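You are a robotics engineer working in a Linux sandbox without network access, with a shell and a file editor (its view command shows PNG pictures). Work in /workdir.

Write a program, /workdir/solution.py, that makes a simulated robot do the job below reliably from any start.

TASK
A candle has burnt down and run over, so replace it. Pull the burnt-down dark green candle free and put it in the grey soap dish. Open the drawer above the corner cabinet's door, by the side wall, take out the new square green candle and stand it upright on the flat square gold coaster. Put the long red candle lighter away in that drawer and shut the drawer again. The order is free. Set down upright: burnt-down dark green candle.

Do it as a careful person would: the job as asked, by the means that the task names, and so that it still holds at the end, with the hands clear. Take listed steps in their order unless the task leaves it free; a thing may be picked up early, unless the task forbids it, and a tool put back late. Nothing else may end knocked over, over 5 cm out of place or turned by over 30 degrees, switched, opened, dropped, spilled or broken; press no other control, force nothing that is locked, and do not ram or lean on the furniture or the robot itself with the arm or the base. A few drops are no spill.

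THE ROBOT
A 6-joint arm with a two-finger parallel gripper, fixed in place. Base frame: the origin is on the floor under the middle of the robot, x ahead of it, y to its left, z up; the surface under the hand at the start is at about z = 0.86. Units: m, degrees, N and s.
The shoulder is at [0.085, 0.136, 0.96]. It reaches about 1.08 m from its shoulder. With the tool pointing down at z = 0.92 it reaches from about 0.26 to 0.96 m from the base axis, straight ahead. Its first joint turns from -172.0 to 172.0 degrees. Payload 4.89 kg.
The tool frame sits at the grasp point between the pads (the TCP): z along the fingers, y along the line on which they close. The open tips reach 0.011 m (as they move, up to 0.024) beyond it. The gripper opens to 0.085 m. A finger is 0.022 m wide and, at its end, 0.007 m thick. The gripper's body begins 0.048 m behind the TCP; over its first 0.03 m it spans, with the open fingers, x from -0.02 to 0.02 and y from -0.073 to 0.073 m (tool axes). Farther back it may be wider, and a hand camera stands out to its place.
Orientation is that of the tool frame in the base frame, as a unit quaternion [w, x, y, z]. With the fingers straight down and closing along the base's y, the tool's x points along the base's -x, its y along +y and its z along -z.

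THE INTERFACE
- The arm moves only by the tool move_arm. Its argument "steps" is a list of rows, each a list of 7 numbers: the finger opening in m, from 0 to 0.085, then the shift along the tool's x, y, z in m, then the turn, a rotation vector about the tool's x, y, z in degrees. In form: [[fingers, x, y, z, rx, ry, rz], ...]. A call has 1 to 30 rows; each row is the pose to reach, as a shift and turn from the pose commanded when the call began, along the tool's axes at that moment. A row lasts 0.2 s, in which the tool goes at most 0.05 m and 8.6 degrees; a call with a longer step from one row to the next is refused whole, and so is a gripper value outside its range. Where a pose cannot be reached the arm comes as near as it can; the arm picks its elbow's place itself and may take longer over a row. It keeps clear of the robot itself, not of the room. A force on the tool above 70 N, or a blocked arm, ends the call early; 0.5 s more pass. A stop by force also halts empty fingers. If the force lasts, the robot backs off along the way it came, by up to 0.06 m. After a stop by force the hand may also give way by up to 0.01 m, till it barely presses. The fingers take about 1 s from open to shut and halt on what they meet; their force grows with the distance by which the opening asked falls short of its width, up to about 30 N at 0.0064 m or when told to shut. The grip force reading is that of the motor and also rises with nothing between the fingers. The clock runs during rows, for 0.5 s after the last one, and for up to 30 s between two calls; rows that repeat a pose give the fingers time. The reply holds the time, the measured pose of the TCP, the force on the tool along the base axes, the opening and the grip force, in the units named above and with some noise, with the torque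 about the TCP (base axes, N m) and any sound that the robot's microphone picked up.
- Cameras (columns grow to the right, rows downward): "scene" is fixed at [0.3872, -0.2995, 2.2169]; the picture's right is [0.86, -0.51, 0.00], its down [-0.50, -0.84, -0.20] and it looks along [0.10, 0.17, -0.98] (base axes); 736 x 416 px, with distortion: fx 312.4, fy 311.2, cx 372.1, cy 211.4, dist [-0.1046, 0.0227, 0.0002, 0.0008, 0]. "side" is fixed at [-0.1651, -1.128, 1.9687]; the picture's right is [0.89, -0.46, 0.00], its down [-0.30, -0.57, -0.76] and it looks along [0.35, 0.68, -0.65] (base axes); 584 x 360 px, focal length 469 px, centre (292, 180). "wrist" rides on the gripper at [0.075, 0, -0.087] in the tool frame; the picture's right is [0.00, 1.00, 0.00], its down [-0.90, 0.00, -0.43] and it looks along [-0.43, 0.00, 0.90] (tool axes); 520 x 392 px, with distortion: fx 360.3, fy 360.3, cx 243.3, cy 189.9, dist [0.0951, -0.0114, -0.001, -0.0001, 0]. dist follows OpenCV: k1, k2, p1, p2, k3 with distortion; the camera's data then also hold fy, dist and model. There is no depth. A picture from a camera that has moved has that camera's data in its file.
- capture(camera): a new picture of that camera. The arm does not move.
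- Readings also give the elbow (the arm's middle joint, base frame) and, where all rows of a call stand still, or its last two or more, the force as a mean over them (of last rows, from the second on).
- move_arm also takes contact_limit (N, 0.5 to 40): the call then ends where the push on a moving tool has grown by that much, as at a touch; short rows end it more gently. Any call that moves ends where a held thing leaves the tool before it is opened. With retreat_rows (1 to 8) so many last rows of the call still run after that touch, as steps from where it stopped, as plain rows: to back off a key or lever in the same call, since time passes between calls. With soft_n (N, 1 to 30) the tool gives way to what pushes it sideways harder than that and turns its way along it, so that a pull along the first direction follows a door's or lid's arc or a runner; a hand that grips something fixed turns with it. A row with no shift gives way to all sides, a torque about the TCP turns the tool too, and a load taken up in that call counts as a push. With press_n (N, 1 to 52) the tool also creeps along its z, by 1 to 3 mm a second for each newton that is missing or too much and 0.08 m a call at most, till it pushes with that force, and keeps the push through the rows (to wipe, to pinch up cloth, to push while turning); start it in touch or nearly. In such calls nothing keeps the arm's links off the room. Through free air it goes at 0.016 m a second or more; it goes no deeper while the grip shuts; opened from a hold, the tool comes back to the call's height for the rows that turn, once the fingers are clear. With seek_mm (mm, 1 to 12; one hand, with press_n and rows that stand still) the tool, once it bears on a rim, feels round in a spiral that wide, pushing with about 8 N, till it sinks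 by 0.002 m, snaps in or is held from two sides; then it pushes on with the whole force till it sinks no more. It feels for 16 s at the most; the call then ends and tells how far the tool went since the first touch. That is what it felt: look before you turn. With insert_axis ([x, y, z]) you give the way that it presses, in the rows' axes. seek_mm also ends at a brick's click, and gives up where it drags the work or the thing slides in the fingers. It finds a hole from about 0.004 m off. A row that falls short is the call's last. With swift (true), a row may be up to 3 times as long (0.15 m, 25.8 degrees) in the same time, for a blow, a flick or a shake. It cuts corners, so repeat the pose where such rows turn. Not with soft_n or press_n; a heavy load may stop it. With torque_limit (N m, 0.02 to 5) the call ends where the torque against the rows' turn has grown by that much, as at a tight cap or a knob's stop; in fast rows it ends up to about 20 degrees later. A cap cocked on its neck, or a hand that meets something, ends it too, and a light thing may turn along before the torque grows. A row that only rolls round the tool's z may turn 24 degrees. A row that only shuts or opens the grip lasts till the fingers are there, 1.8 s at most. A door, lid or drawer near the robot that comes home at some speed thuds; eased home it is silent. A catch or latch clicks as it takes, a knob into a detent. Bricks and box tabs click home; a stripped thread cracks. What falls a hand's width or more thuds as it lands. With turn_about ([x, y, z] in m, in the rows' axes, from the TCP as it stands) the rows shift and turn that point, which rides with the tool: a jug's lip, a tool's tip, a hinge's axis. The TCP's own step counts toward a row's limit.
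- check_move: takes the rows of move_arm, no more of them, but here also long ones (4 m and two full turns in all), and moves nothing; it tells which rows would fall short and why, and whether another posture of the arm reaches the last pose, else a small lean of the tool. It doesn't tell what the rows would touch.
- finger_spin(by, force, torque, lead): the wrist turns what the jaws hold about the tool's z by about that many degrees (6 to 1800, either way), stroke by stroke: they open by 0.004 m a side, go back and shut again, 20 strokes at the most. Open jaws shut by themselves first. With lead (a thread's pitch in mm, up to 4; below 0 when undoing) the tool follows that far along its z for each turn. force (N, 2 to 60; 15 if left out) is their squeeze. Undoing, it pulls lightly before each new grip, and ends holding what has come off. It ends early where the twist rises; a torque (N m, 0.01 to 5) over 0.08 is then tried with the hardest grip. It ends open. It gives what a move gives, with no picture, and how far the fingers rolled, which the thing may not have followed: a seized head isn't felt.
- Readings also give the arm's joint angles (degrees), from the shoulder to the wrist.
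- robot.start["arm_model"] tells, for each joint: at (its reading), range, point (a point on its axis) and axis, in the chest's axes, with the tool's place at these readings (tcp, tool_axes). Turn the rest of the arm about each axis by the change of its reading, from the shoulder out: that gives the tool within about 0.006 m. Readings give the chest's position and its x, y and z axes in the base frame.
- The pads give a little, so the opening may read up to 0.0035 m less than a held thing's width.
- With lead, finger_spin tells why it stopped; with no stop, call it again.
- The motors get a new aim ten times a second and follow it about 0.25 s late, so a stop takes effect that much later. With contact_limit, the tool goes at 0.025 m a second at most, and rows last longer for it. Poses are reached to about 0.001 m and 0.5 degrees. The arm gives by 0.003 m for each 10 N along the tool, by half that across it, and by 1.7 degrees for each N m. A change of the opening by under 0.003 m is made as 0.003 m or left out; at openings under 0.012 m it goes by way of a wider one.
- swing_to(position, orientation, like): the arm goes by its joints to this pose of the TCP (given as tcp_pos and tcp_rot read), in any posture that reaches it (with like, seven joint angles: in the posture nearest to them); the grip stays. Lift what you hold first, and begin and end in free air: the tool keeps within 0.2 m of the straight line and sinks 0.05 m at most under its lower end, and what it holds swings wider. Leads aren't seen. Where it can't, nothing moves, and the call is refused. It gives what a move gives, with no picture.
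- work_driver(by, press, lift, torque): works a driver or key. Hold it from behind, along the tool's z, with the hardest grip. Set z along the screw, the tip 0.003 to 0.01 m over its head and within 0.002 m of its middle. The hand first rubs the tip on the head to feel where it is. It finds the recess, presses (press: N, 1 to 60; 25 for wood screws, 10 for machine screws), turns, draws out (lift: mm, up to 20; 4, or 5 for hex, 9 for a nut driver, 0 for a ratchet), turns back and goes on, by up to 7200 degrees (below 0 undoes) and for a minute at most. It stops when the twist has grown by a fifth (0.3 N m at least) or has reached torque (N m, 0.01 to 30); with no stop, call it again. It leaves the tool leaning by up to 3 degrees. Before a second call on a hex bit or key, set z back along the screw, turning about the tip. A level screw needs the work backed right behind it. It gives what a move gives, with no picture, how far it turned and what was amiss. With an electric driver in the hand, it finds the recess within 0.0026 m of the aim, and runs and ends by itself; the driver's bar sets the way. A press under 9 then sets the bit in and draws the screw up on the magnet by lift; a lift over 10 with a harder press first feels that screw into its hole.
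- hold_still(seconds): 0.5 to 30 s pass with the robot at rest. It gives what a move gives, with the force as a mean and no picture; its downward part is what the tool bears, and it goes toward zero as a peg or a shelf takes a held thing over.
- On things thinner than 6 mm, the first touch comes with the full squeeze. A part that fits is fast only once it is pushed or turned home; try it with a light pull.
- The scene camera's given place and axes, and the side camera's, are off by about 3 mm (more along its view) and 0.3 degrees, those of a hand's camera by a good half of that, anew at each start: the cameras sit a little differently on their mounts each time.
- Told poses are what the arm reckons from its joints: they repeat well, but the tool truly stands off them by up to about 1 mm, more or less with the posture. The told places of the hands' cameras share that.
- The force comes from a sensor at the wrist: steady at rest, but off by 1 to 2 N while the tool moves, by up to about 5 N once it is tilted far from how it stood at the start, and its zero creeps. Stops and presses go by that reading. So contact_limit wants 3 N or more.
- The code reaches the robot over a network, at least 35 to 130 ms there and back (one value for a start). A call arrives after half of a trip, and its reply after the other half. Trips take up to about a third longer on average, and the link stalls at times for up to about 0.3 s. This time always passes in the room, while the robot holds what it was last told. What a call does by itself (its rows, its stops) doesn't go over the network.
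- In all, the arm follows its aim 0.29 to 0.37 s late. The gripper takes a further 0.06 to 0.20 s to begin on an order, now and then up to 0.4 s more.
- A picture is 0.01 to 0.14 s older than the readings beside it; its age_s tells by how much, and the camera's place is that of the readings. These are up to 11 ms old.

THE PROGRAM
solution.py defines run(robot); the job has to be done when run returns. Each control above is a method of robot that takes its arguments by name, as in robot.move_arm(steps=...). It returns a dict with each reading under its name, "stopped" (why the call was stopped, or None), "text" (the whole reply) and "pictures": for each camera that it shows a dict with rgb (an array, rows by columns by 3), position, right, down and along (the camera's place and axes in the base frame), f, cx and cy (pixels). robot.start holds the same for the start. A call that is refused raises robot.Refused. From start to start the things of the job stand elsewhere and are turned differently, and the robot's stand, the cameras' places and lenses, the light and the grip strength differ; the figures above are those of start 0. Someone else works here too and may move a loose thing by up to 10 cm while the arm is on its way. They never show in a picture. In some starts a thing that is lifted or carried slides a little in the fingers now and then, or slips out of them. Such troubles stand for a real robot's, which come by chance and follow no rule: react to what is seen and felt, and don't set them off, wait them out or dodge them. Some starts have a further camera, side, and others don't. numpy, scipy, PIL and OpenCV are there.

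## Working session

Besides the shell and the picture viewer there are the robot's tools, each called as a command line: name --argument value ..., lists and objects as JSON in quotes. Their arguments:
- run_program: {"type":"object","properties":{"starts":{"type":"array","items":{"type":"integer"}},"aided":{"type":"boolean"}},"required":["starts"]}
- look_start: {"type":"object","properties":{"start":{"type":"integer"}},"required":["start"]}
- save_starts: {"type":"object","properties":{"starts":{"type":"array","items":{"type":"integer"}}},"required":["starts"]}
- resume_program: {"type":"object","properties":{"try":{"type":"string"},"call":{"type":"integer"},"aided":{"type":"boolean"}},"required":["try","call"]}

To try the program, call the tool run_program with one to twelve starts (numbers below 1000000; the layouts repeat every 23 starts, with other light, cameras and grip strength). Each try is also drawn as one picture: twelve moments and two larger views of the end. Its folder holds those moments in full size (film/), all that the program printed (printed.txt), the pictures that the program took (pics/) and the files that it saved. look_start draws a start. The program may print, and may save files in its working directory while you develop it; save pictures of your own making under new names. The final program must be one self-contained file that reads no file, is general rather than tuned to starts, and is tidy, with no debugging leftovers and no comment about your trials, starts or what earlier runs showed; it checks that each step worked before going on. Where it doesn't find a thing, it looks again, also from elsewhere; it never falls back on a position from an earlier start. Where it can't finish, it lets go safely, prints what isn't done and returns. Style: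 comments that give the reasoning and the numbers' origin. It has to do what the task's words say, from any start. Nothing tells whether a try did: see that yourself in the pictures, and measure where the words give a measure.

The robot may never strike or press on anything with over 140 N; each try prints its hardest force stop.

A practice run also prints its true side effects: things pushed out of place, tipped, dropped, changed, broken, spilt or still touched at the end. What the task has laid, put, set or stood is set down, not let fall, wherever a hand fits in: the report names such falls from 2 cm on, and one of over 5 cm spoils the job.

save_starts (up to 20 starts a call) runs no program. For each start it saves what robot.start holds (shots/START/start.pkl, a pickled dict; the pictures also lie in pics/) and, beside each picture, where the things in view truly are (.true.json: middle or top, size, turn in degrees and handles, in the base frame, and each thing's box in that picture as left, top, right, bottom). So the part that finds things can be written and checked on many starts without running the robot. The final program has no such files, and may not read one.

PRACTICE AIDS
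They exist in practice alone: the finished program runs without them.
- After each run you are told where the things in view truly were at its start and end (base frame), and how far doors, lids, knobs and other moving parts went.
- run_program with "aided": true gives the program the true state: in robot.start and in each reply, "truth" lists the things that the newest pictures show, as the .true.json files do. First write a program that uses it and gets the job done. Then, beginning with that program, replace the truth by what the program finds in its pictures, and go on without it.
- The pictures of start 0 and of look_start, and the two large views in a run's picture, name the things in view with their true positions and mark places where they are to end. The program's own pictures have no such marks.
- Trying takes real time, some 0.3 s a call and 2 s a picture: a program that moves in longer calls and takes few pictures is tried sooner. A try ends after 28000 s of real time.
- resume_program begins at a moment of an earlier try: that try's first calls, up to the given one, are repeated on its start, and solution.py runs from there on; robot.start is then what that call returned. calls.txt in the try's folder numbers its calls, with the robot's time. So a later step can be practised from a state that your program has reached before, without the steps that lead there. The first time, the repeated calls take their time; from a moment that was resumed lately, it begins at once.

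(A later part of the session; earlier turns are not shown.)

```bash
cd /workdir; cat > summ.py <<'E'
import json,glob,pickle,sys,numpy as np
for i in range(int(sys.argv[1]),int(sys.argv[2])):
    s=pickle.load(open(f'shots/{i}/start.pkl','rb'))
    T={}
    for f in glob.glob(f'shots/{i}/pics/*.true.json'):
        for t in json.load(open(f))['things']: T[t['name']]=t
    print('=====',i,s['tcp_pos'],s['tcp_rot'],list(s['pictures']), s['chest position'], 'scene',s['pictures']['scene']['position'],s['pictures']['scene']['rgb'].shape,s['pictures']['scene']['f'], 'wr',s['pictures']['wrist']['rgb'].shape,s['pictures']['wrist']['f'])
    for n in ['burnt-down candle','candle coaster','soap dish','candle lighter','corner cabinet drawer']:
        t=T.get(n)
        if t: print('  ',n,{k:v for k,v in t.items() if k not in('name','box','moves','tilt')})
        else: print('  ',n,'MISSING')
    print('   others',[n for n in T if n not in ['burnt-down candle','candle coaster','soap dish','candle lighter','corner cabinet drawer']])
E
python3 summ.py 0 26
```

```text
===== 0 [0.568, 0.0413, 1.1057] [0.001, 0.0, 1.0, 0.0] ['scene', 'wrist', 'side'] [-0.0002, 0.0002, 0.9601] scene [ 0.3872 -0.2995  2.2169] (416, 736, 3) 312.4 wr (392, 520, 3) 360.3
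   burnt-down candle {'centre': [0.938, 0.271, 0.894], 'size': [0.063, 0.06, 0.064], 'yaw': -81.0, 'foot_top_z': [0.862, 0.926]}
   candle coaster {'centre': [0.938, 0.273, 0.861], 'size': [0.064, 0.064, 0.002], 'yaw': -81.0, 'foot_top_z': [0.86, 0.862]}
   soap dish {'centre': [0.537, -0.031, 0.872], 'size': [0.125, 0.09, 0.024], 'yaw': 8.0, 'foot_top_z': [0.86, 0.884]}
   candle lighter {'centre': [0.327, 0.41, 0.87], 'size': [0.223, 0.028, 0.02], 'yaw': 67.0, 'foot_top_z': [0.86, 0.88]}
   corner cabinet drawer {'centre': [0.817, 0.032, 0.737], 'handles': [[0.596, -0.189, 0.756]], 'axis': [-0.71, -0.71, 0.0], 'now': 0.0, 'shut_open': [0.0, 0.615]}
   others ['small dish', 'plastic scraper', 'bath oil cap', 'soap pump', 'bath oil bottle', 'mouthwash cap', 'hand soap bottle', 'hair dryer', 'mouthwash bottle']
===== 1 [0.5185, -0.0839, 1.1927] [0.0, -0.001, 1.0, 0.0] ['scene', 'wrist', 'side'] [0.0, 0.0, 0.96] scene [ 0.5957 -0.5004  2.144 ] (416, 736, 3) 453.8 wr (392, 520, 3) 360.3
   burnt-down candle {'centre': [1.009, 0.271, 0.894], 'size': [0.063, 0.06, 0.064], 'yaw': -81.0, 'foot_top_z': [0.862, 0.926]}
   candle coaster {'centre': [1.008, 0.273, 0.861], 'size': [0.064, 0.064, 0.002], 'yaw': -81.0, 'foot_top_z': [0.86, 0.862]}
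   soap dish {'centre': [0.696, 0.021, 0.872], 'size': [0.125, 0.09, 0.024], 'yaw': 178.0, 'foot_top_z': [0.86, 0.884]}
   candle lighter {'centre': [0.455, 0.365, 0.87], 'size': [0.223, 0.028, 0.02], 'yaw': 161.0, 'foot_top_z': [0.86, 0.88]}
   corner cabinet drawer {'centre': [0.887, 0.032, 0.737], 'handles': [[0.667, -0.189, 0.756]], 'axis': [-0.71, -0.71, 0.0], 'now': 0.0, 'shut_open': [0.0, 0.615]}
   others []
===== 2 [0.5003, 0.2802, 1.1185] [0.001, 0.0, 1.0, 0.0] ['scene', 'wrist', 'side'] [0.0001, 0.0001, 0.9599] scene [ 0.3667 -0.0763  2.2445] (416, 736, 3) 409.8 wr (392, 520, 3) 360.3
   burnt-down candle {'centre': [1.009, 0.2, 0.894], 'size': [0.063, 0.06, 0.064], 'yaw': -81.0, 'foot_top_z': [0.862, 0.926]}
   candle coaster {'centre': [1.008, 0.202, 0.861], 'size': [0.064, 0.064, 0.002], 'yaw': -81.0, 'foot_top_z': [0.86, 0.862]}
   soap dish {'centre': [0.639, -0.116, 0.872], 'size': [0.125, 0.09, 0.024], 'yaw': 35.0, 'foot_top_z': [0.86, 0.884]}
   candle lighter {'centre': [0.31, 0.266, 0.87], 'size': [0.223, 0.028, 0.02], 'yaw': -162.0, 'foot_top_z': [0.86, 0.88]}
   corner cabinet drawer {'centre': [0.887, -0.039, 0.737], 'handles': [[0.667, -0.26, 0.756]], 'axis': [-0.71, -0.71, 0.0], 'now': 0.0, 'shut_open': [0.0, 0.615]}
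   others ['candle lid', 'lighter button', 'candle snuffer', 'jar candle', 'plastic scraper', 'tealight holder', 'mouthwash cap', 'soap pump', 'spray bottle', 'mouthwash bottle', 'top vanity drawer']
===== 3 [0.5245, -0.1975, 1.1268] [-0.001, 0.0, 1.0, 0.001] ['scene', 'wrist', 'side'] [-0.0001, 0.0, 0.96] scene [ 0.6085 -0.0818  2.2547] (416, 736, 3) 444.8 wr (392, 520, 3) 360.3
   burnt-down candle {'centre': [1.009, 0.412, 0.894], 'size': [0.063, 0.06, 0.064], 'yaw': -81.0, 'foot_top_z': [0.862, 0.926]}
   candle coaster {'centre': [1.008, 0.414, 0.861], 'size': [0.064, 0.064, 0.002], 'yaw': -81.0, 'foot_top_z': [0.86, 0.862]}
   soap dish {'centre': [0.578, 0.303, 0.872], 'size': [0.125, 0.09, 0.024], 'yaw': -87.0, 'foot_top_z': [0.86, 0.884]}
   candle lighter {'centre': [0.282, 0.52, 0.87], 'size': [0.223, 0.028, 0.02], 'yaw': -157.0, 'foot_top_z': [0.86, 0.88]}
   corner cabinet drawer {'centre': [0.887, 0.173, 0.737], 'handles': [[0.667, -0.047, 0.756]], 'axis': [-0.71, -0.71, 0.0], 'now': 0.0, 'shut_open': [0.0, 0.615]}
   others ['vanity light switch']
===== 4 [0.4985, -0.3197, 1.1152] [0.0, -0.001, 1.0, 0.0] ['scene', 'wrist', 'side'] [-0.0001, 0.0, 0.96] scene [0.3373 0.0675 2.2131] (416, 736, 3) 463.9 wr (392, 520, 3) 360.3
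   burnt-down candle {'centre': [1.009, 0.342, 0.894], 'size': [0.063, 0.06, 0.064], 'yaw': -81.0, 'foot_top_z': [0.862, 0.926]}
   candle coaster {'centre': [1.008, 0.343, 0.861], 'size': [0.064, 0.064, 0.002], 'yaw': -81.0, 'foot_top_z': [0.86, 0.862]}
   soap dish {'centre': [0.481, 0.248, 0.872], 'size': [0.125, 0.09, 0.024], 'yaw': -108.0, 'foot_top_z': [0.86, 0.884]}
   candle lighter {'centre': [0.46, 0.395, 0.87], 'size': [0.223, 0.028, 0.02], 'yaw': 34.0, 'foot_top_z': [0.86, 0.88]}
   corner cabinet drawer {'centre': [0.887, 0.103, 0.737], 'handles': [[0.667, -0.118, 0.756]], 'axis': [-0.71, -0.71, 0.0], 'now': 0.0, 'shut_open': [0.0, 0.615]}
   others ['vanity light switch']
===== 5 [0.4603, -0.3194, 1.1569] [0.0, 0.0, 1.0, 0.0] ['scene', 'wrist', 'side'] [-0.0001, 0.0001, 0.96] scene [ 0.4873 -0.3807  2.1786] (416, 736, 3) 340.5 wr (392, 520, 3) 360.3
   burnt-down candle {'centre': [1.009, 0.2, 0.894], 'size': [0.063, 0.06, 0.064], 'yaw': -81.0, 'foot_top_z': [0.862, 0.926]}
   candle coaster {'centre': [1.008, 0.202, 0.861], 'size': [0.064, 0.064, 0.002], 'yaw': -81.0, 'foot_top_z': [0.86, 0.862]}
   soap dish {'centre': [0.574, -0.011, 0.872], 'size': [0.125, 0.09, 0.024], 'yaw': -138.0, 'foot_top_z': [0.86, 0.884]}
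   candle lighter {'centre': [0.485, 0.243, 0.87], 'size': [0.223, 0.028, 0.02], 'yaw': -140.0, 'foot_top_z': [0.86, 0.88]}
   corner cabinet drawer {'centre': [0.887, -0.039, 0.737], 'handles': [[0.667, -0.259, 0.756]], 'axis': [-0.71, -0.71, 0.0], 'now': 0.0, 'shut_open': [0.0, 0.615]}
   others ['vanity light switch']
===== 6 [0.518, 0.3516, 1.1258] [0.0, 0.0, 1.0, 0.0] ['scene', 'wrist', 'side'] [-0.0, -0.0, 0.9599] scene [0.3889 0.328  2.2383] (416, 736, 3) 457.4 wr (392, 520, 3) 360.3
   burnt-down candle {'centre': [1.009, 0.412, 0.894], 'size': [0.063, 0.06, 0.064], 'yaw': -81.0, 'foot_top_z': [0.862, 0.926]}
   candle coaster {'centre': [1.008, 0.414, 0.861], 'size': [0.064, 0.064, 0.002], 'yaw': -81.0, 'foot_top_z': [0.86, 0.862]}
   soap dish {'centre': [0.421, 0.416, 0.872], 'size': [0.125, 0.09, 0.024], 'yaw': 18.0, 'foot_top_z': [0.86, 0.884]}
   candle lighter {'centre': [0.37, 0.513, 0.87], 'size': [0.223, 0.028, 0.02], 'yaw': -139.0, 'foot_top_z': [0.86, 0.88]}
   corner cabinet drawer {'centre': [0.887, 0.173, 0.737], 'handles': [[0.667, -0.047, 0.756]], 'axis': [-0.71, -0.71, 0.0], 'now': 0.0, 'shut_open': [0.0, 0.615]}
   others ['plastic scraper', 'lighter button', 'lighter safety slide', 'soap pump', 'mouthwash cap', 'candle lid', 'small dish', 'jar candle', 'bath oil cap', 'mouthwash bottle', 'hand soap bottle']
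===== 7 [0.5191, 0.0683, 1.1328] [0.0, 0.0, 1.0, 0.001] ['scene', 'wrist', 'side'] [-0.0, -0.0001, 0.96] scene [ 0.4598 -0.1104  2.2188] (416, 736, 3) 299.9 wr (392, 520, 3) 360.3
   burnt-down candle {'centre': [0.938, 0.271, 0.894], 'size': [0.063, 0.06, 0.064], 'yaw': -81.0, 'foot_top_z': [0.862, 0.926]}
   candle coaster {'centre': [0.938, 0.273, 0.861], 'size': [0.064, 0.064, 0.002], 'yaw': -81.0, 'foot_top_z': [0.86, 0.862]}
   soap dish {'centre': [0.587, 0.026, 0.872], 'size': [0.125, 0.09, 0.024], 'yaw': 44.0, 'foot_top_z': [0.86, 0.884]}
   candle lighter {'centre': [0.338, 0.256, 0.87], 'size': [0.223, 0.028, 0.02], 'yaw': 37.0, 'foot_top_z': [0.86, 0.88]}
   corner cabinet drawer {'centre': [0.817, 0.032, 0.737], 'handles': [[0.596, -0.189, 0.756]], 'axis': [-0.71, -0.71, 0.0], 'now': 0.0, 'shut_open': [0.0, 0.615]}
   others ['small dish', 'plastic scraper', 'soap pump', 'bath oil cap', 'mouthwash cap', 'hand soap bottle', 'bath oil bottle', 'mouthwash bottle']
===== 8 [0.4819, -0.0648, 1.2108] [0.0, -0.001, 1.0, 0.0] ['scene', 'wrist', 'side'] [0.0001, -0.0, 0.9599] scene [ 0.5004 -0.2228  2.2303] (416, 736, 3) 313.6 wr (392, 520, 3) 360.3
   burnt-down candle {'centre': [1.009, 0.342, 0.894], 'size': [0.063, 0.06, 0.064], 'yaw': -81.0, 'foot_top_z': [0.862, 0.926]}
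   candle coaster MISSING
   soap dish {'centre': [0.331, 0.324, 0.872], 'size': [0.125, 0.09, 0.024], 'yaw': -81.0, 'foot_top_z': [0.86, 0.884]}
   candle lighter {'centre': [0.469, 0.432, 0.87], 'size': [0.223, 0.028, 0.02], 'yaw': 145.0, 'foot_top_z': [0.86, 0.88]}
   corner cabinet drawer {'centre': [0.887, 0.103, 0.737], 'handles': [[0.667, -0.118, 0.756]], 'axis': [-0.71, -0.71, 0.0], 'now': 0.0, 'shut_open': [0.0, 0.615]}
   others []
===== 9 [0.0781, 0.4711, 1.1553] [0.0, 0.0, 1.0, 0.0] ['scene', 'wrist', 'side'] [-0.0001, 0.0001, 0.9599] scene [0.6412 0.0221 2.1546] (416, 736, 3) 399.5 wr (392, 520, 3) 360.3
   burnt-down candle {'centre': [0.422, 0.905, 0.894], 'size': [0.063, 0.06, 0.064], 'yaw': -36.0, 'foot_top_z': [0.862, 0.926]}
   candle coaster {'centre': [0.421, 0.906, 0.861], 'size': [0.064, 0.064, 0.002], 'yaw': -36.0, 'foot_top_z': [0.86, 0.862]}
   soap dish {'centre': [-0.009, 0.494, 0.872], 'size': [0.125, 0.09, 0.024], 'yaw': -149.0, 'foot_top_z': [0.86, 0.884]}
   candle lighter {'centre': [0.22, 0.538, 0.87], 'size': [0.223, 0.028, 0.02], 'yaw': 7.0, 'foot_top_z': [0.86, 0.88]}
   corner cabinet drawer {'centre': [0.505, 0.65, 0.737], 'handles': [[0.505, 0.338, 0.756]], 'axis': [0.0, -1.0, 0.0], 'now': 0.0, 'shut_open': [0.0, 0.615]}
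   others ['lighter safety slide', 'lighter button', 'plastic scraper', 'candle lid', 'soap pump', 'mouthwash cap', 'jar candle', 'candle snuffer', 'small dish', 'mouthwash bottle', 'bath oil cap']
===== 10 [0.4587, -0.2122, 1.1097] [-0.001, 0.0, 1.0, -0.001] ['scene', 'wrist', 'side'] [-0.0001, -0.0, 0.96] scene [ 0.6569 -0.162   2.2206] (416, 736, 3) 495.6 wr (392, 520, 3) 360.3
   burnt-down candle {'centre': [1.009, 0.342, 0.894], 'size': [0.063, 0.06, 0.064], 'yaw': -81.0, 'foot_top_z': [0.862, 0.926]}
   candle coaster {'centre': [1.008, 0.343, 0.861], 'size': [0.064, 0.064, 0.002], 'yaw': -81.0, 'foot_top_z': [0.86, 0.862]}
   soap dish {'centre': [0.508, 0.144, 0.872], 'size': [0.125, 0.09, 0.024], 'yaw': 166.0, 'foot_top_z': [0.86, 0.884]}
   candle lighter {'centre': [0.446, 0.428, 0.87], 'size': [0.223, 0.028, 0.02], 'yaw': -160.0, 'foot_top_z': [0.86, 0.88]}
   corner cabinet drawer {'centre': [0.887, 0.103, 0.737], 'handles': [[0.667, -0.118, 0.756]], 'axis': [-0.71, -0.71, 0.0], 'now': 0.0, 'shut_open': [0.0, 0.615]}
   others ['vanity light switch']
===== 11 [0.3711, 0.343, 1.1287] [-0.001, 0.001, 1.0, -0.001] ['scene', 'wrist', 'side'] [-0.0001, -0.0001, 0.9599] scene [0.059  0.4048 2.1937] (416, 736, 3) 436.3 wr (392, 520, 3) 360.3
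   burnt-down candle {'centre': [0.973, 0.306, 0.894], 'size': [0.063, 0.06, 0.064], 'yaw': -81.0, 'foot_top_z': [0.862, 0.926]}
   candle coaster {'centre': [0.973, 0.308, 0.861], 'size': [0.064, 0.064, 0.002], 'yaw': -81.0, 'foot_top_z': [0.86, 0.862]}
   soap dish {'centre': [0.404, 0.305, 0.872], 'size': [0.125, 0.09, 0.024], 'yaw': 132.0, 'foot_top_z': [0.86, 0.884]}
   candle lighter {'centre': [0.256, 0.457, 0.87], 'size': [0.223, 0.028, 0.02], 'yaw': 109.0, 'foot_top_z': [0.86, 0.88]}
   corner cabinet drawer {'centre': [0.852, 0.067, 0.737], 'handles': [[0.631, -0.153, 0.756]], 'axis': [-0.71, -0.71, 0.0], 'now': 0.0, 'shut_open': [0.0, 0.615]}
   others ['lighter safety slide', 'lighter button', 'candle snuffer', 'candle lid', 'plastic scraper', 'jar candle', 'tealight holder', 'top vanity drawer', 'spray bottle trigger', 'mouthwash cap', 'spray bottle']
===== 12 [0.5335, 0.0849, 1.1774] [0.0, 0.0, 1.0, 0.0] ['scene', 'wrist', 'side'] [-0.0, -0.0, 0.9602] scene [0.6328 0.0745 2.2429] (416, 736, 3) 415.7 wr (392, 520, 3) 360.3
   burnt-down candle {'centre': [1.009, 0.342, 0.894], 'size': [0.063, 0.06, 0.064], 'yaw': -81.0, 'foot_top_z': [0.862, 0.926]}
   candle coaster {'centre': [1.008, 0.343, 0.861], 'size': [0.064, 0.064, 0.002], 'yaw': -81.0, 'foot_top_z': [0.86, 0.862]}
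   soap dish {'centre': [0.578, 0.132, 0.872], 'size': [0.125, 0.09, 0.024], 'yaw': 43.0, 'foot_top_z': [0.86, 0.884]}
   candle lighter {'centre': [0.416, 0.41, 0.87], 'size': [0.223, 0.028, 0.02], 'yaw': -94.0, 'foot_top_z': [0.86, 0.88]}
   corner cabinet drawer {'centre': [0.887, 0.103, 0.737], 'handles': [[0.667, -0.118, 0.756]], 'axis': [-0.71, -0.71, 0.0], 'now': 0.0, 'shut_open': [0.0, 0.615]}
   others ['plastic scraper', 'small dish', 'soap pump']
===== 13 [0.5436, -0.1375, 1.1959] [0.0, 0.0, 1.0, 0.0] ['scene', 'wrist', 'side'] [-0.0, 0.0001, 0.96] scene [ 0.9013 -0.123   2.1808] (416, 736, 3) 517.4 wr (392, 520, 3) 360.3
   burnt-down candle {'centre': [1.009, 0.342, 0.894], 'size': [0.063, 0.06, 0.064], 'yaw': -81.0, 'foot_top_z': [0.862, 0.926]}
   candle coaster {'centre': [1.008, 0.343, 0.861], 'size': [0.064, 0.064, 0.002], 'yaw': -81.0, 'foot_top_z': [0.86, 0.862]}
   soap dish {'centre': [0.73, 0.065, 0.872], 'size': [0.125, 0.09, 0.024], 'yaw': -165.0, 'foot_top_z': [0.86, 0.884]}
   candle lighter {'centre': [0.358, 0.36, 0.87], 'size': [0.223, 0.028, 0.02], 'yaw': 80.0, 'foot_top_z': [0.86, 0.88]}
   corner cabinet drawer {'centre': [0.887, 0.103, 0.737], 'handles': [[0.667, -0.118, 0.756]], 'axis': [-0.71, -0.71, 0.0], 'now': 0.0, 'shut_open': [0.0, 0.615]}
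   others ['vanity light switch']
===== 14 [0.4464, -0.3386, 1.1717] [-0.001, 0.001, 1.0, 0.001] ['scene', 'wrist', 'side'] [0.0, -0.0001, 0.9602] scene [0.4075 0.2264 2.2117] (416, 736, 3) 452.3 wr (392, 520, 3) 360.3
   burnt-down candle {'centre': [0.938, 0.271, 0.894], 'size': [0.063, 0.06, 0.064], 'yaw': -81.0, 'foot_top_z': [0.862, 0.926]}
   candle coaster {'centre': [0.938, 0.273, 0.861], 'size': [0.064, 0.064, 0.002], 'yaw': -81.0, 'foot_top_z': [0.86, 0.862]}
   soap dish {'centre': [0.506, 0.033, 0.872], 'size': [0.125, 0.09, 0.024], 'yaw': 25.0, 'foot_top_z': [0.86, 0.884]}
   candle lighter {'centre': [0.342, 0.304, 0.87], 'size': [0.223, 0.028, 0.02], 'yaw': -84.0, 'foot_top_z': [0.86, 0.88]}
   corner cabinet drawer {'centre': [0.817, 0.032, 0.737], 'handles': [[0.596, -0.189, 0.756]], 'axis': [-0.71, -0.71, 0.0], 'now': 0.0, 'shut_open': [0.0, 0.615]}
   others ['vanity light switch']
===== 15 [0.56, 0.0334, 1.205] [0.0, -0.001, 1.0, 0.0] ['scene', 'wrist', 'side'] [0.0001, -0.0002, 0.9599] scene [ 0.6467 -0.1364  2.2258] (416, 736, 3) 484.7 wr (392, 520, 3) 360.3
   burnt-down candle {'centre': [1.009, 0.412, 0.894], 'size': [0.063, 0.06, 0.064], 'yaw': -81.0, 'foot_top_z': [0.862, 0.926]}
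   candle coaster {'centre': [1.008, 0.414, 0.861], 'size': [0.064, 0.064, 0.002], 'yaw': -81.0, 'foot_top_z': [0.86, 0.862]}
   soap dish {'centre': [0.566, 0.248, 0.872], 'size': [0.125, 0.09, 0.024], 'yaw': 59.0, 'foot_top_z': [0.86, 0.884]}
   candle lighter {'centre': [0.359, 0.463, 0.87], 'size': [0.223, 0.028, 0.02], 'yaw': -97.0, 'foot_top_z': [0.86, 0.88]}
   corner cabinet drawer {'centre': [0.887, 0.173, 0.737], 'handles': [[0.667, -0.047, 0.756]], 'axis': [-0.71, -0.71, 0.0], 'now': 0.0, 'shut_open': [0.0, 0.615]}
   others ['vanity light switch']
===== 16 [0.4483, 0.3855, 1.166] [0.0, 0.0, 1.0, 0.0] ['scene', 'wrist', 'side'] [0.0, 0.0002, 0.9601] scene [0.7044 0.1598 2.2571] (416, 736, 3) 287.2 wr (392, 520, 3) 360.3
   burnt-down candle {'centre': [1.009, 0.412, 0.894], 'size': [0.063, 0.06, 0.064], 'yaw': -81.0, 'foot_top_z': [0.862, 0.926]}
   candle coaster MISSING
   soap dish {'centre': [0.361, 0.33, 0.872], 'size': [0.125, 0.09, 0.024], 'yaw': -43.0, 'foot_top_z': [0.86, 0.884]}
   candle lighter {'centre': [0.396, 0.514, 0.87], 'size': [0.223, 0.028, 0.02], 'yaw': -55.0, 'foot_top_z': [0.86, 0.88]}
   corner cabinet drawer MISSING
   others ['lighter button', 'lighter safety slide', 'plastic scraper', 'candle lid', 'candle snuffer', 'jar candle', 'soap pump', 'mouthwash cap', 'tealight holder']
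===== 17 [0.5607, 0.0344, 1.1084] [0.0, 0.001, 1.0, 0.001] ['scene', 'wrist', 'side'] [-0.0, -0.0, 0.9599] scene [ 0.4574 -0.0957  2.2551] (416, 736, 3) 361.5 wr (392, 520, 3) 360.3
   burnt-down candle {'centre': [0.938, 0.27, 0.894], 'size': [0.063, 0.06, 0.064], 'yaw': -81.0, 'foot_top_z': [0.862, 0.926]}
   candle coaster {'centre': [0.938, 0.272, 0.861], 'size': [0.064, 0.064, 0.002], 'yaw': -81.0, 'foot_top_z': [0.86, 0.862]}
   soap dish {'centre': [0.557, -0.049, 0.872], 'size': [0.125, 0.09, 0.024], 'yaw': 129.0, 'foot_top_z': [0.86, 0.884]}
   candle lighter {'centre': [0.332, 0.423, 0.87], 'size': [0.223, 0.028, 0.02], 'yaw': 179.0, 'foot_top_z': [0.86, 0.88]}
   corner cabinet drawer {'centre': [0.817, 0.032, 0.737], 'handles': [[0.596, -0.189, 0.756]], 'axis': [-0.71, -0.71, 0.0], 'now': 0.0, 'shut_open': [0.0, 0.615]}
   others ['small dish', 'plastic scraper', 'bath oil cap', 'soap pump', 'bath oil bottle', 'mouthwash cap', 'hand soap bottle', 'hair dryer', 'mouthwash bottle']
===== 18 [0.3003, -0.3898, 1.1737] [0.0, 0.0, 1.0, -0.001] ['scene', 'wrist', 'side'] [-0.0001, -0.0, 0.9601] scene [0.3906 0.1681 2.2406] (416, 736, 3) 389.9 wr (392, 520, 3) 360.3
   burnt-down candle {'centre': [1.009, 0.2, 0.894], 'size': [0.063, 0.06, 0.064], 'yaw': -81.0, 'foot_top_z': [0.862, 0.926]}
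   candle coaster {'centre': [1.008, 0.202, 0.861], 'size': [0.064, 0.064, 0.002], 'yaw': -81.0, 'foot_top_z': [0.86, 0.862]}
   soap dish {'centre': [0.522, 0.123, 0.872], 'size': [0.125, 0.09, 0.024], 'yaw': 152.0, 'foot_top_z': [0.86, 0.884]}
   candle lighter {'centre': [0.301, 0.307, 0.87], 'size': [0.223, 0.028, 0.02], 'yaw': -123.0, 'foot_top_z': [0.86, 0.88]}
   corner cabinet drawer {'centre': [0.887, -0.039, 0.737], 'handles': [[0.667, -0.259, 0.756]], 'axis': [-0.71, -0.71, 0.0], 'now': 0.0, 'shut_open': [0.0, 0.615]}
   others []
===== 19 [0.4176, 0.3203, 1.1269] [0.0, 0.0, 1.0, 0.0] ['scene', 'wrist', 'side'] [0.0001, 0.0001, 0.9602] scene [0.5174 0.3162 2.2696] (416, 736, 3) 415.4 wr (392, 520, 3) 360.3
   burnt-down candle {'centre': [0.572, 0.855, 0.894], 'size': [0.063, 0.06, 0.064], 'yaw': -36.0, 'foot_top_z': [0.862, 0.926]}
   candle coaster {'centre': [0.571, 0.856, 0.861], 'size': [0.064, 0.064, 0.002], 'yaw': -36.0, 'foot_top_z': [0.86, 0.862]}
   soap dish {'centre': [0.234, 0.388, 0.872], 'size': [0.125, 0.09, 0.024], 'yaw': 71.0, 'foot_top_z': [0.86, 0.884]}
   candle lighter {'centre': [-0.024, 0.451, 0.87], 'size': [0.223, 0.028, 0.02], 'yaw': 166.0, 'foot_top_z': [0.86, 0.88]}
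   corner cabinet drawer {'centre': [0.655, 0.6, 0.737], 'handles': [[0.655, 0.288, 0.756]], 'axis': [0.0, -1.0, 0.0], 'now': 0.0, 'shut_open': [0.0, 0.615]}
   others ['plastic scraper', 'small dish', 'soap pump']
===== 20 [0.5556, -0.248, 1.1269] [-0.002, 0.0, 1.0, -0.001] ['scene', 'wrist', 'side'] [-0.0, 0.0, 0.9601] scene [0.1569 0.4043 2.2012] (416, 736, 3) 457.9 wr (392, 520, 3) 360.3
   burnt-down candle {'centre': [0.938, 0.342, 0.894], 'size': [0.063, 0.06, 0.064], 'yaw': -81.0, 'foot_top_z': [0.862, 0.926]}
   candle coaster {'centre': [0.938, 0.343, 0.861], 'size': [0.064, 0.064, 0.002], 'yaw': -81.0, 'foot_top_z': [0.86, 0.862]}
   soap dish {'centre': [0.563, 0.04, 0.872], 'size': [0.125, 0.09, 0.024], 'yaw': -75.0, 'foot_top_z': [0.86, 0.884]}
   candle lighter {'centre': [0.283, 0.49, 0.87], 'size': [0.223, 0.028, 0.02], 'yaw': -166.0, 'foot_top_z': [0.86, 0.88]}
   corner cabinet drawer {'centre': [0.817, 0.103, 0.737], 'handles': [[0.596, -0.118, 0.756]], 'axis': [-0.71, -0.71, 0.0], 'now': 0.0, 'shut_open': [0.0, 0.615]}
   others []
===== 21 [0.5487, 0.1137, 1.1436] [0.0, 0.0, 1.0, 0.0] ['scene', 'wrist', 'side'] [0.0001, -0.0001, 0.9599] scene [ 0.5495 -0.1375  2.2564] (416, 736, 3) 442.8 wr (392, 520, 3) 360.3
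   burnt-down candle {'centre': [0.938, 0.342, 0.894], 'size': [0.063, 0.06, 0.064], 'yaw': -81.0, 'foot_top_z': [0.862, 0.926]}
   candle coaster {'centre': [0.938, 0.343, 0.861], 'size': [0.064, 0.064, 0.002], 'yaw': -81.0, 'foot_top_z': [0.86, 0.862]}
   soap dish {'centre': [0.638, 0.077, 0.872], 'size': [0.125, 0.09, 0.024], 'yaw': 49.0, 'foot_top_z': [0.86, 0.884]}
   candle lighter {'centre': [0.257, 0.475, 0.87], 'size': [0.223, 0.028, 0.02], 'yaw': 139.0, 'foot_top_z': [0.86, 0.88]}
   corner cabinet drawer {'centre': [0.817, 0.103, 0.737], 'handles': [[0.596, -0.118, 0.756]], 'axis': [-0.71, -0.71, 0.0], 'now': 0.0, 'shut_open': [0.0, 0.615]}
   others ['small dish', 'plastic scraper', 'soap pump', 'bath oil cap', 'mouthwash cap', 'bath oil bottle', 'hand soap bottle', 'mouthwash bottle', 'hair dryer']
===== 22 [0.4801, 0.0924, 1.1858] [0.0, 0.0, 1.0, 0.0] ['scene', 'wrist', 'side'] [0.0001, -0.0, 0.9601] scene [0.2294 0.0882 2.2446] (416, 736, 3) 296.2 wr (392, 520, 3) 360.3
   burnt-down candle {'centre': [0.938, 0.271, 0.894], 'size': [0.063, 0.06, 0.064], 'yaw': -81.0, 'foot_top_z': [0.862, 0.926]}
   candle coaster {'centre': [0.938, 0.273, 0.861], 'size': [0.064, 0.064, 0.002], 'yaw': -81.0, 'foot_top_z': [0.86, 0.862]}
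   soap dish {'centre': [0.312, 0.311, 0.872], 'size': [0.125, 0.09, 0.024], 'yaw': 112.0, 'foot_top_z': [0.86, 0.884]}
   candle lighter {'centre': [0.357, 0.179, 0.87], 'size': [0.223, 0.028, 0.02], 'yaw': -138.0, 'foot_top_z': [0.86, 0.88]}
   corner cabinet drawer {'centre': [0.817, 0.032, 0.737], 'handles': [[0.596, -0.189, 0.756]], 'axis': [-0.71, -0.71, 0.0], 'now': 0.0, 'shut_open': [0.0, 0.615]}
   others ['lighter safety slide', 'plastic scraper', 'soap pump', 'small dish', 'bath oil cap', 'mouthwash cap', 'hand soap bottle']
===== 23 [0.5385, -0.1561, 1.1559] [0.001, 0.0, 1.0, 0.0] ['scene', 'wrist', 'side'] [0.0001, 0.0, 0.96] scene [ 0.6292 -0.0627  2.2427] (416, 736, 3) 434.9 wr (392, 520, 3) 360.3
   burnt-down candle {'centre': [0.938, 0.271, 0.894], 'size': [0.063, 0.06, 0.064], 'yaw': -81.0, 'foot_top_z': [0.862, 0.926]}
   candle coaster {'centre': [0.938, 0.273, 0.861], 'size': [0.064, 0.064, 0.002], 'yaw': -81.0, 'foot_top_z': [0.86, 0.862]}
   soap dish {'centre': [0.537, -0.031, 0.872], 'size': [0.125, 0.09, 0.024], 'yaw': 8.0, 'foot_top_z': [0.86, 0.884]}
   candle lighter {'centre': [0.327, 0.41, 0.87], 'size': [0.223, 0.028, 0.02], 'yaw': 67.0, 'foot_top_z': [0.86, 0.88]}
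   corner cabinet drawer {'centre': [0.817, 0.032, 0.737], 'handles': [[0.596, -0.189, 0.756]], 'axis': [-0.71, -0.71, 0.0], 'now': 0.0, 'shut_open': [0.0, 0.615]}
   others ['vanity light switch', 'small dish']
===== 24 [0.5511, 0.102, 1.1057] [0.0, -0.001, 1.0, 0.0] ['scene', 'wrist', 'side'] [-0.0, -0.0, 0.96] scene [ 0.4306 -0.1705  2.2289] (416, 736, 3) 286.9 wr (392, 520, 3) 360.3
   burnt-down candle {'centre': [1.009, 0.271, 0.894], 'size': [0.063, 0.06, 0.064], 'yaw': -81.0, 'foot_top_z': [0.862, 0.926]}
   candle coaster MISSING
   soap dish {'centre': [0.696, 0.021, 0.872], 'size': [0.125, 0.09, 0.024], 'yaw': 178.0, 'foot_top_z': [0.86, 0.884]}
   candle lighter {'centre': [0.455, 0.365, 0.87], 'size': [0.223, 0.028, 0.02], 'yaw': 161.0, 'foot_top_z': [0.86, 0.88]}
   corner cabinet drawer {'centre': [0.887, 0.032, 0.737], 'handles': [[0.667, -0.189, 0.756]], 'axis': [-0.71, -0.71, 0.0], 'now': 0.0, 'shut_open': [0.0, 0.615]}
   others ['plastic scraper', 'small dish', 'mouthwash cap', 'hand soap bottle', 'bath oil bottle', 'mouthwash bottle', 'candle lid', 'jar candle']
===== 25 [0.5311, -0.0485, 1.1338] [0.001, 0.0, 1.0, 0.0] ['scene', 'wrist', 'side'] [0.0001, -0.0, 0.9599] scene [ 0.7887 -0.3775  2.1832] (416, 736, 3) 517.4 wr (392, 520, 3) 360.3
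   burnt-down candle {'centre': [1.009, 0.2, 0.894], 'size': [0.063, 0.06, 0.064], 'yaw': -81.0, 'foot_top_z': [0.862, 0.926]}
   candle coaster {'centre': [1.008, 0.202, 0.861], 'size': [0.064, 0.064, 0.002], 'yaw': -81.0, 'foot_top_z': [0.86, 0.862]}
   soap dish {'centre': [0.639, -0.116, 0.872], 'size': [0.125, 0.09, 0.024], 'yaw': 35.0, 'foot_top_z': [0.86, 0.884]}
   candle lighter {'centre': [0.309, 0.266, 0.87], 'size': [0.223, 0.028, 0.02], 'yaw': -162.0, 'foot_top_z': [0.86, 0.88]}
   corner cabinet drawer {'centre': [0.887, -0.039, 0.737], 'handles': [[0.667, -0.259, 0.756]], 'axis': [-0.71, -0.71, 0.0], 'now': 0.0, 'shut_open': [0.0, 0.615]}
   others ['plastic scraper', 'small dish', 'soap pump', 'bath oil cap']
```

```bash
cd /workdir; mkdir -p v; cat > mont.py <<'E'
import sys,cv2,numpy as np
def mont(files,out,cols=2,scale=1.0,labels=None):
    ims=[cv2.imread(f) if isinstance(f,str) else f for f in files]
    ims=[cv2.resize(i,None,fx=scale,fy=scale,interpolation=cv2.INTER_CUBIC if scale>1 else cv2.INTER_AREA) for i in ims]
    h=max(i.shape[0] for i in ims); w=max(i.shape[1] for i in ims)
    rows=(len(ims)+cols-1)//cols
    M=np.zeros((rows*h,cols*w,3),np.uint8)
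    for k,i in enumerate(ims):
        i=i.copy()
        lab=labels[k] if labels else (files[k] if isinstance(files[k],str) else str(k))
        cv2.putText(i,str(lab)[-34:],(3,14),0,0.45,(0,0,0),3);cv2.putText(i,str(lab)[-34:],(3,14),0,0.45,(0,255,255),1)
        M[k//cols*h:k//cols*h+i.shape[0],k%cols*w:k%cols*w+i.shape[1]]=i
    cv2.imwrite(out,M)
if __name__=='__main__':
    mont(sys.argv[4:],sys.argv[1],int(sys.argv[2]),float(sys.argv[3]))
E
python3 mont.py v/a.png 2 1.3 shots/{0,1,2,3,9,19}/pics/000_scene.png; python3 mont.py v/b.png 3 1.1 shots/{0,1,2,3,9,19,6,7,8}/pics/000_side.png; python3 mont.py v/c.png 3 1.2 shots/{0,1,2,6,9,19,11,16,22}/pics/000_wrist.png
```

```text
(no output)
```

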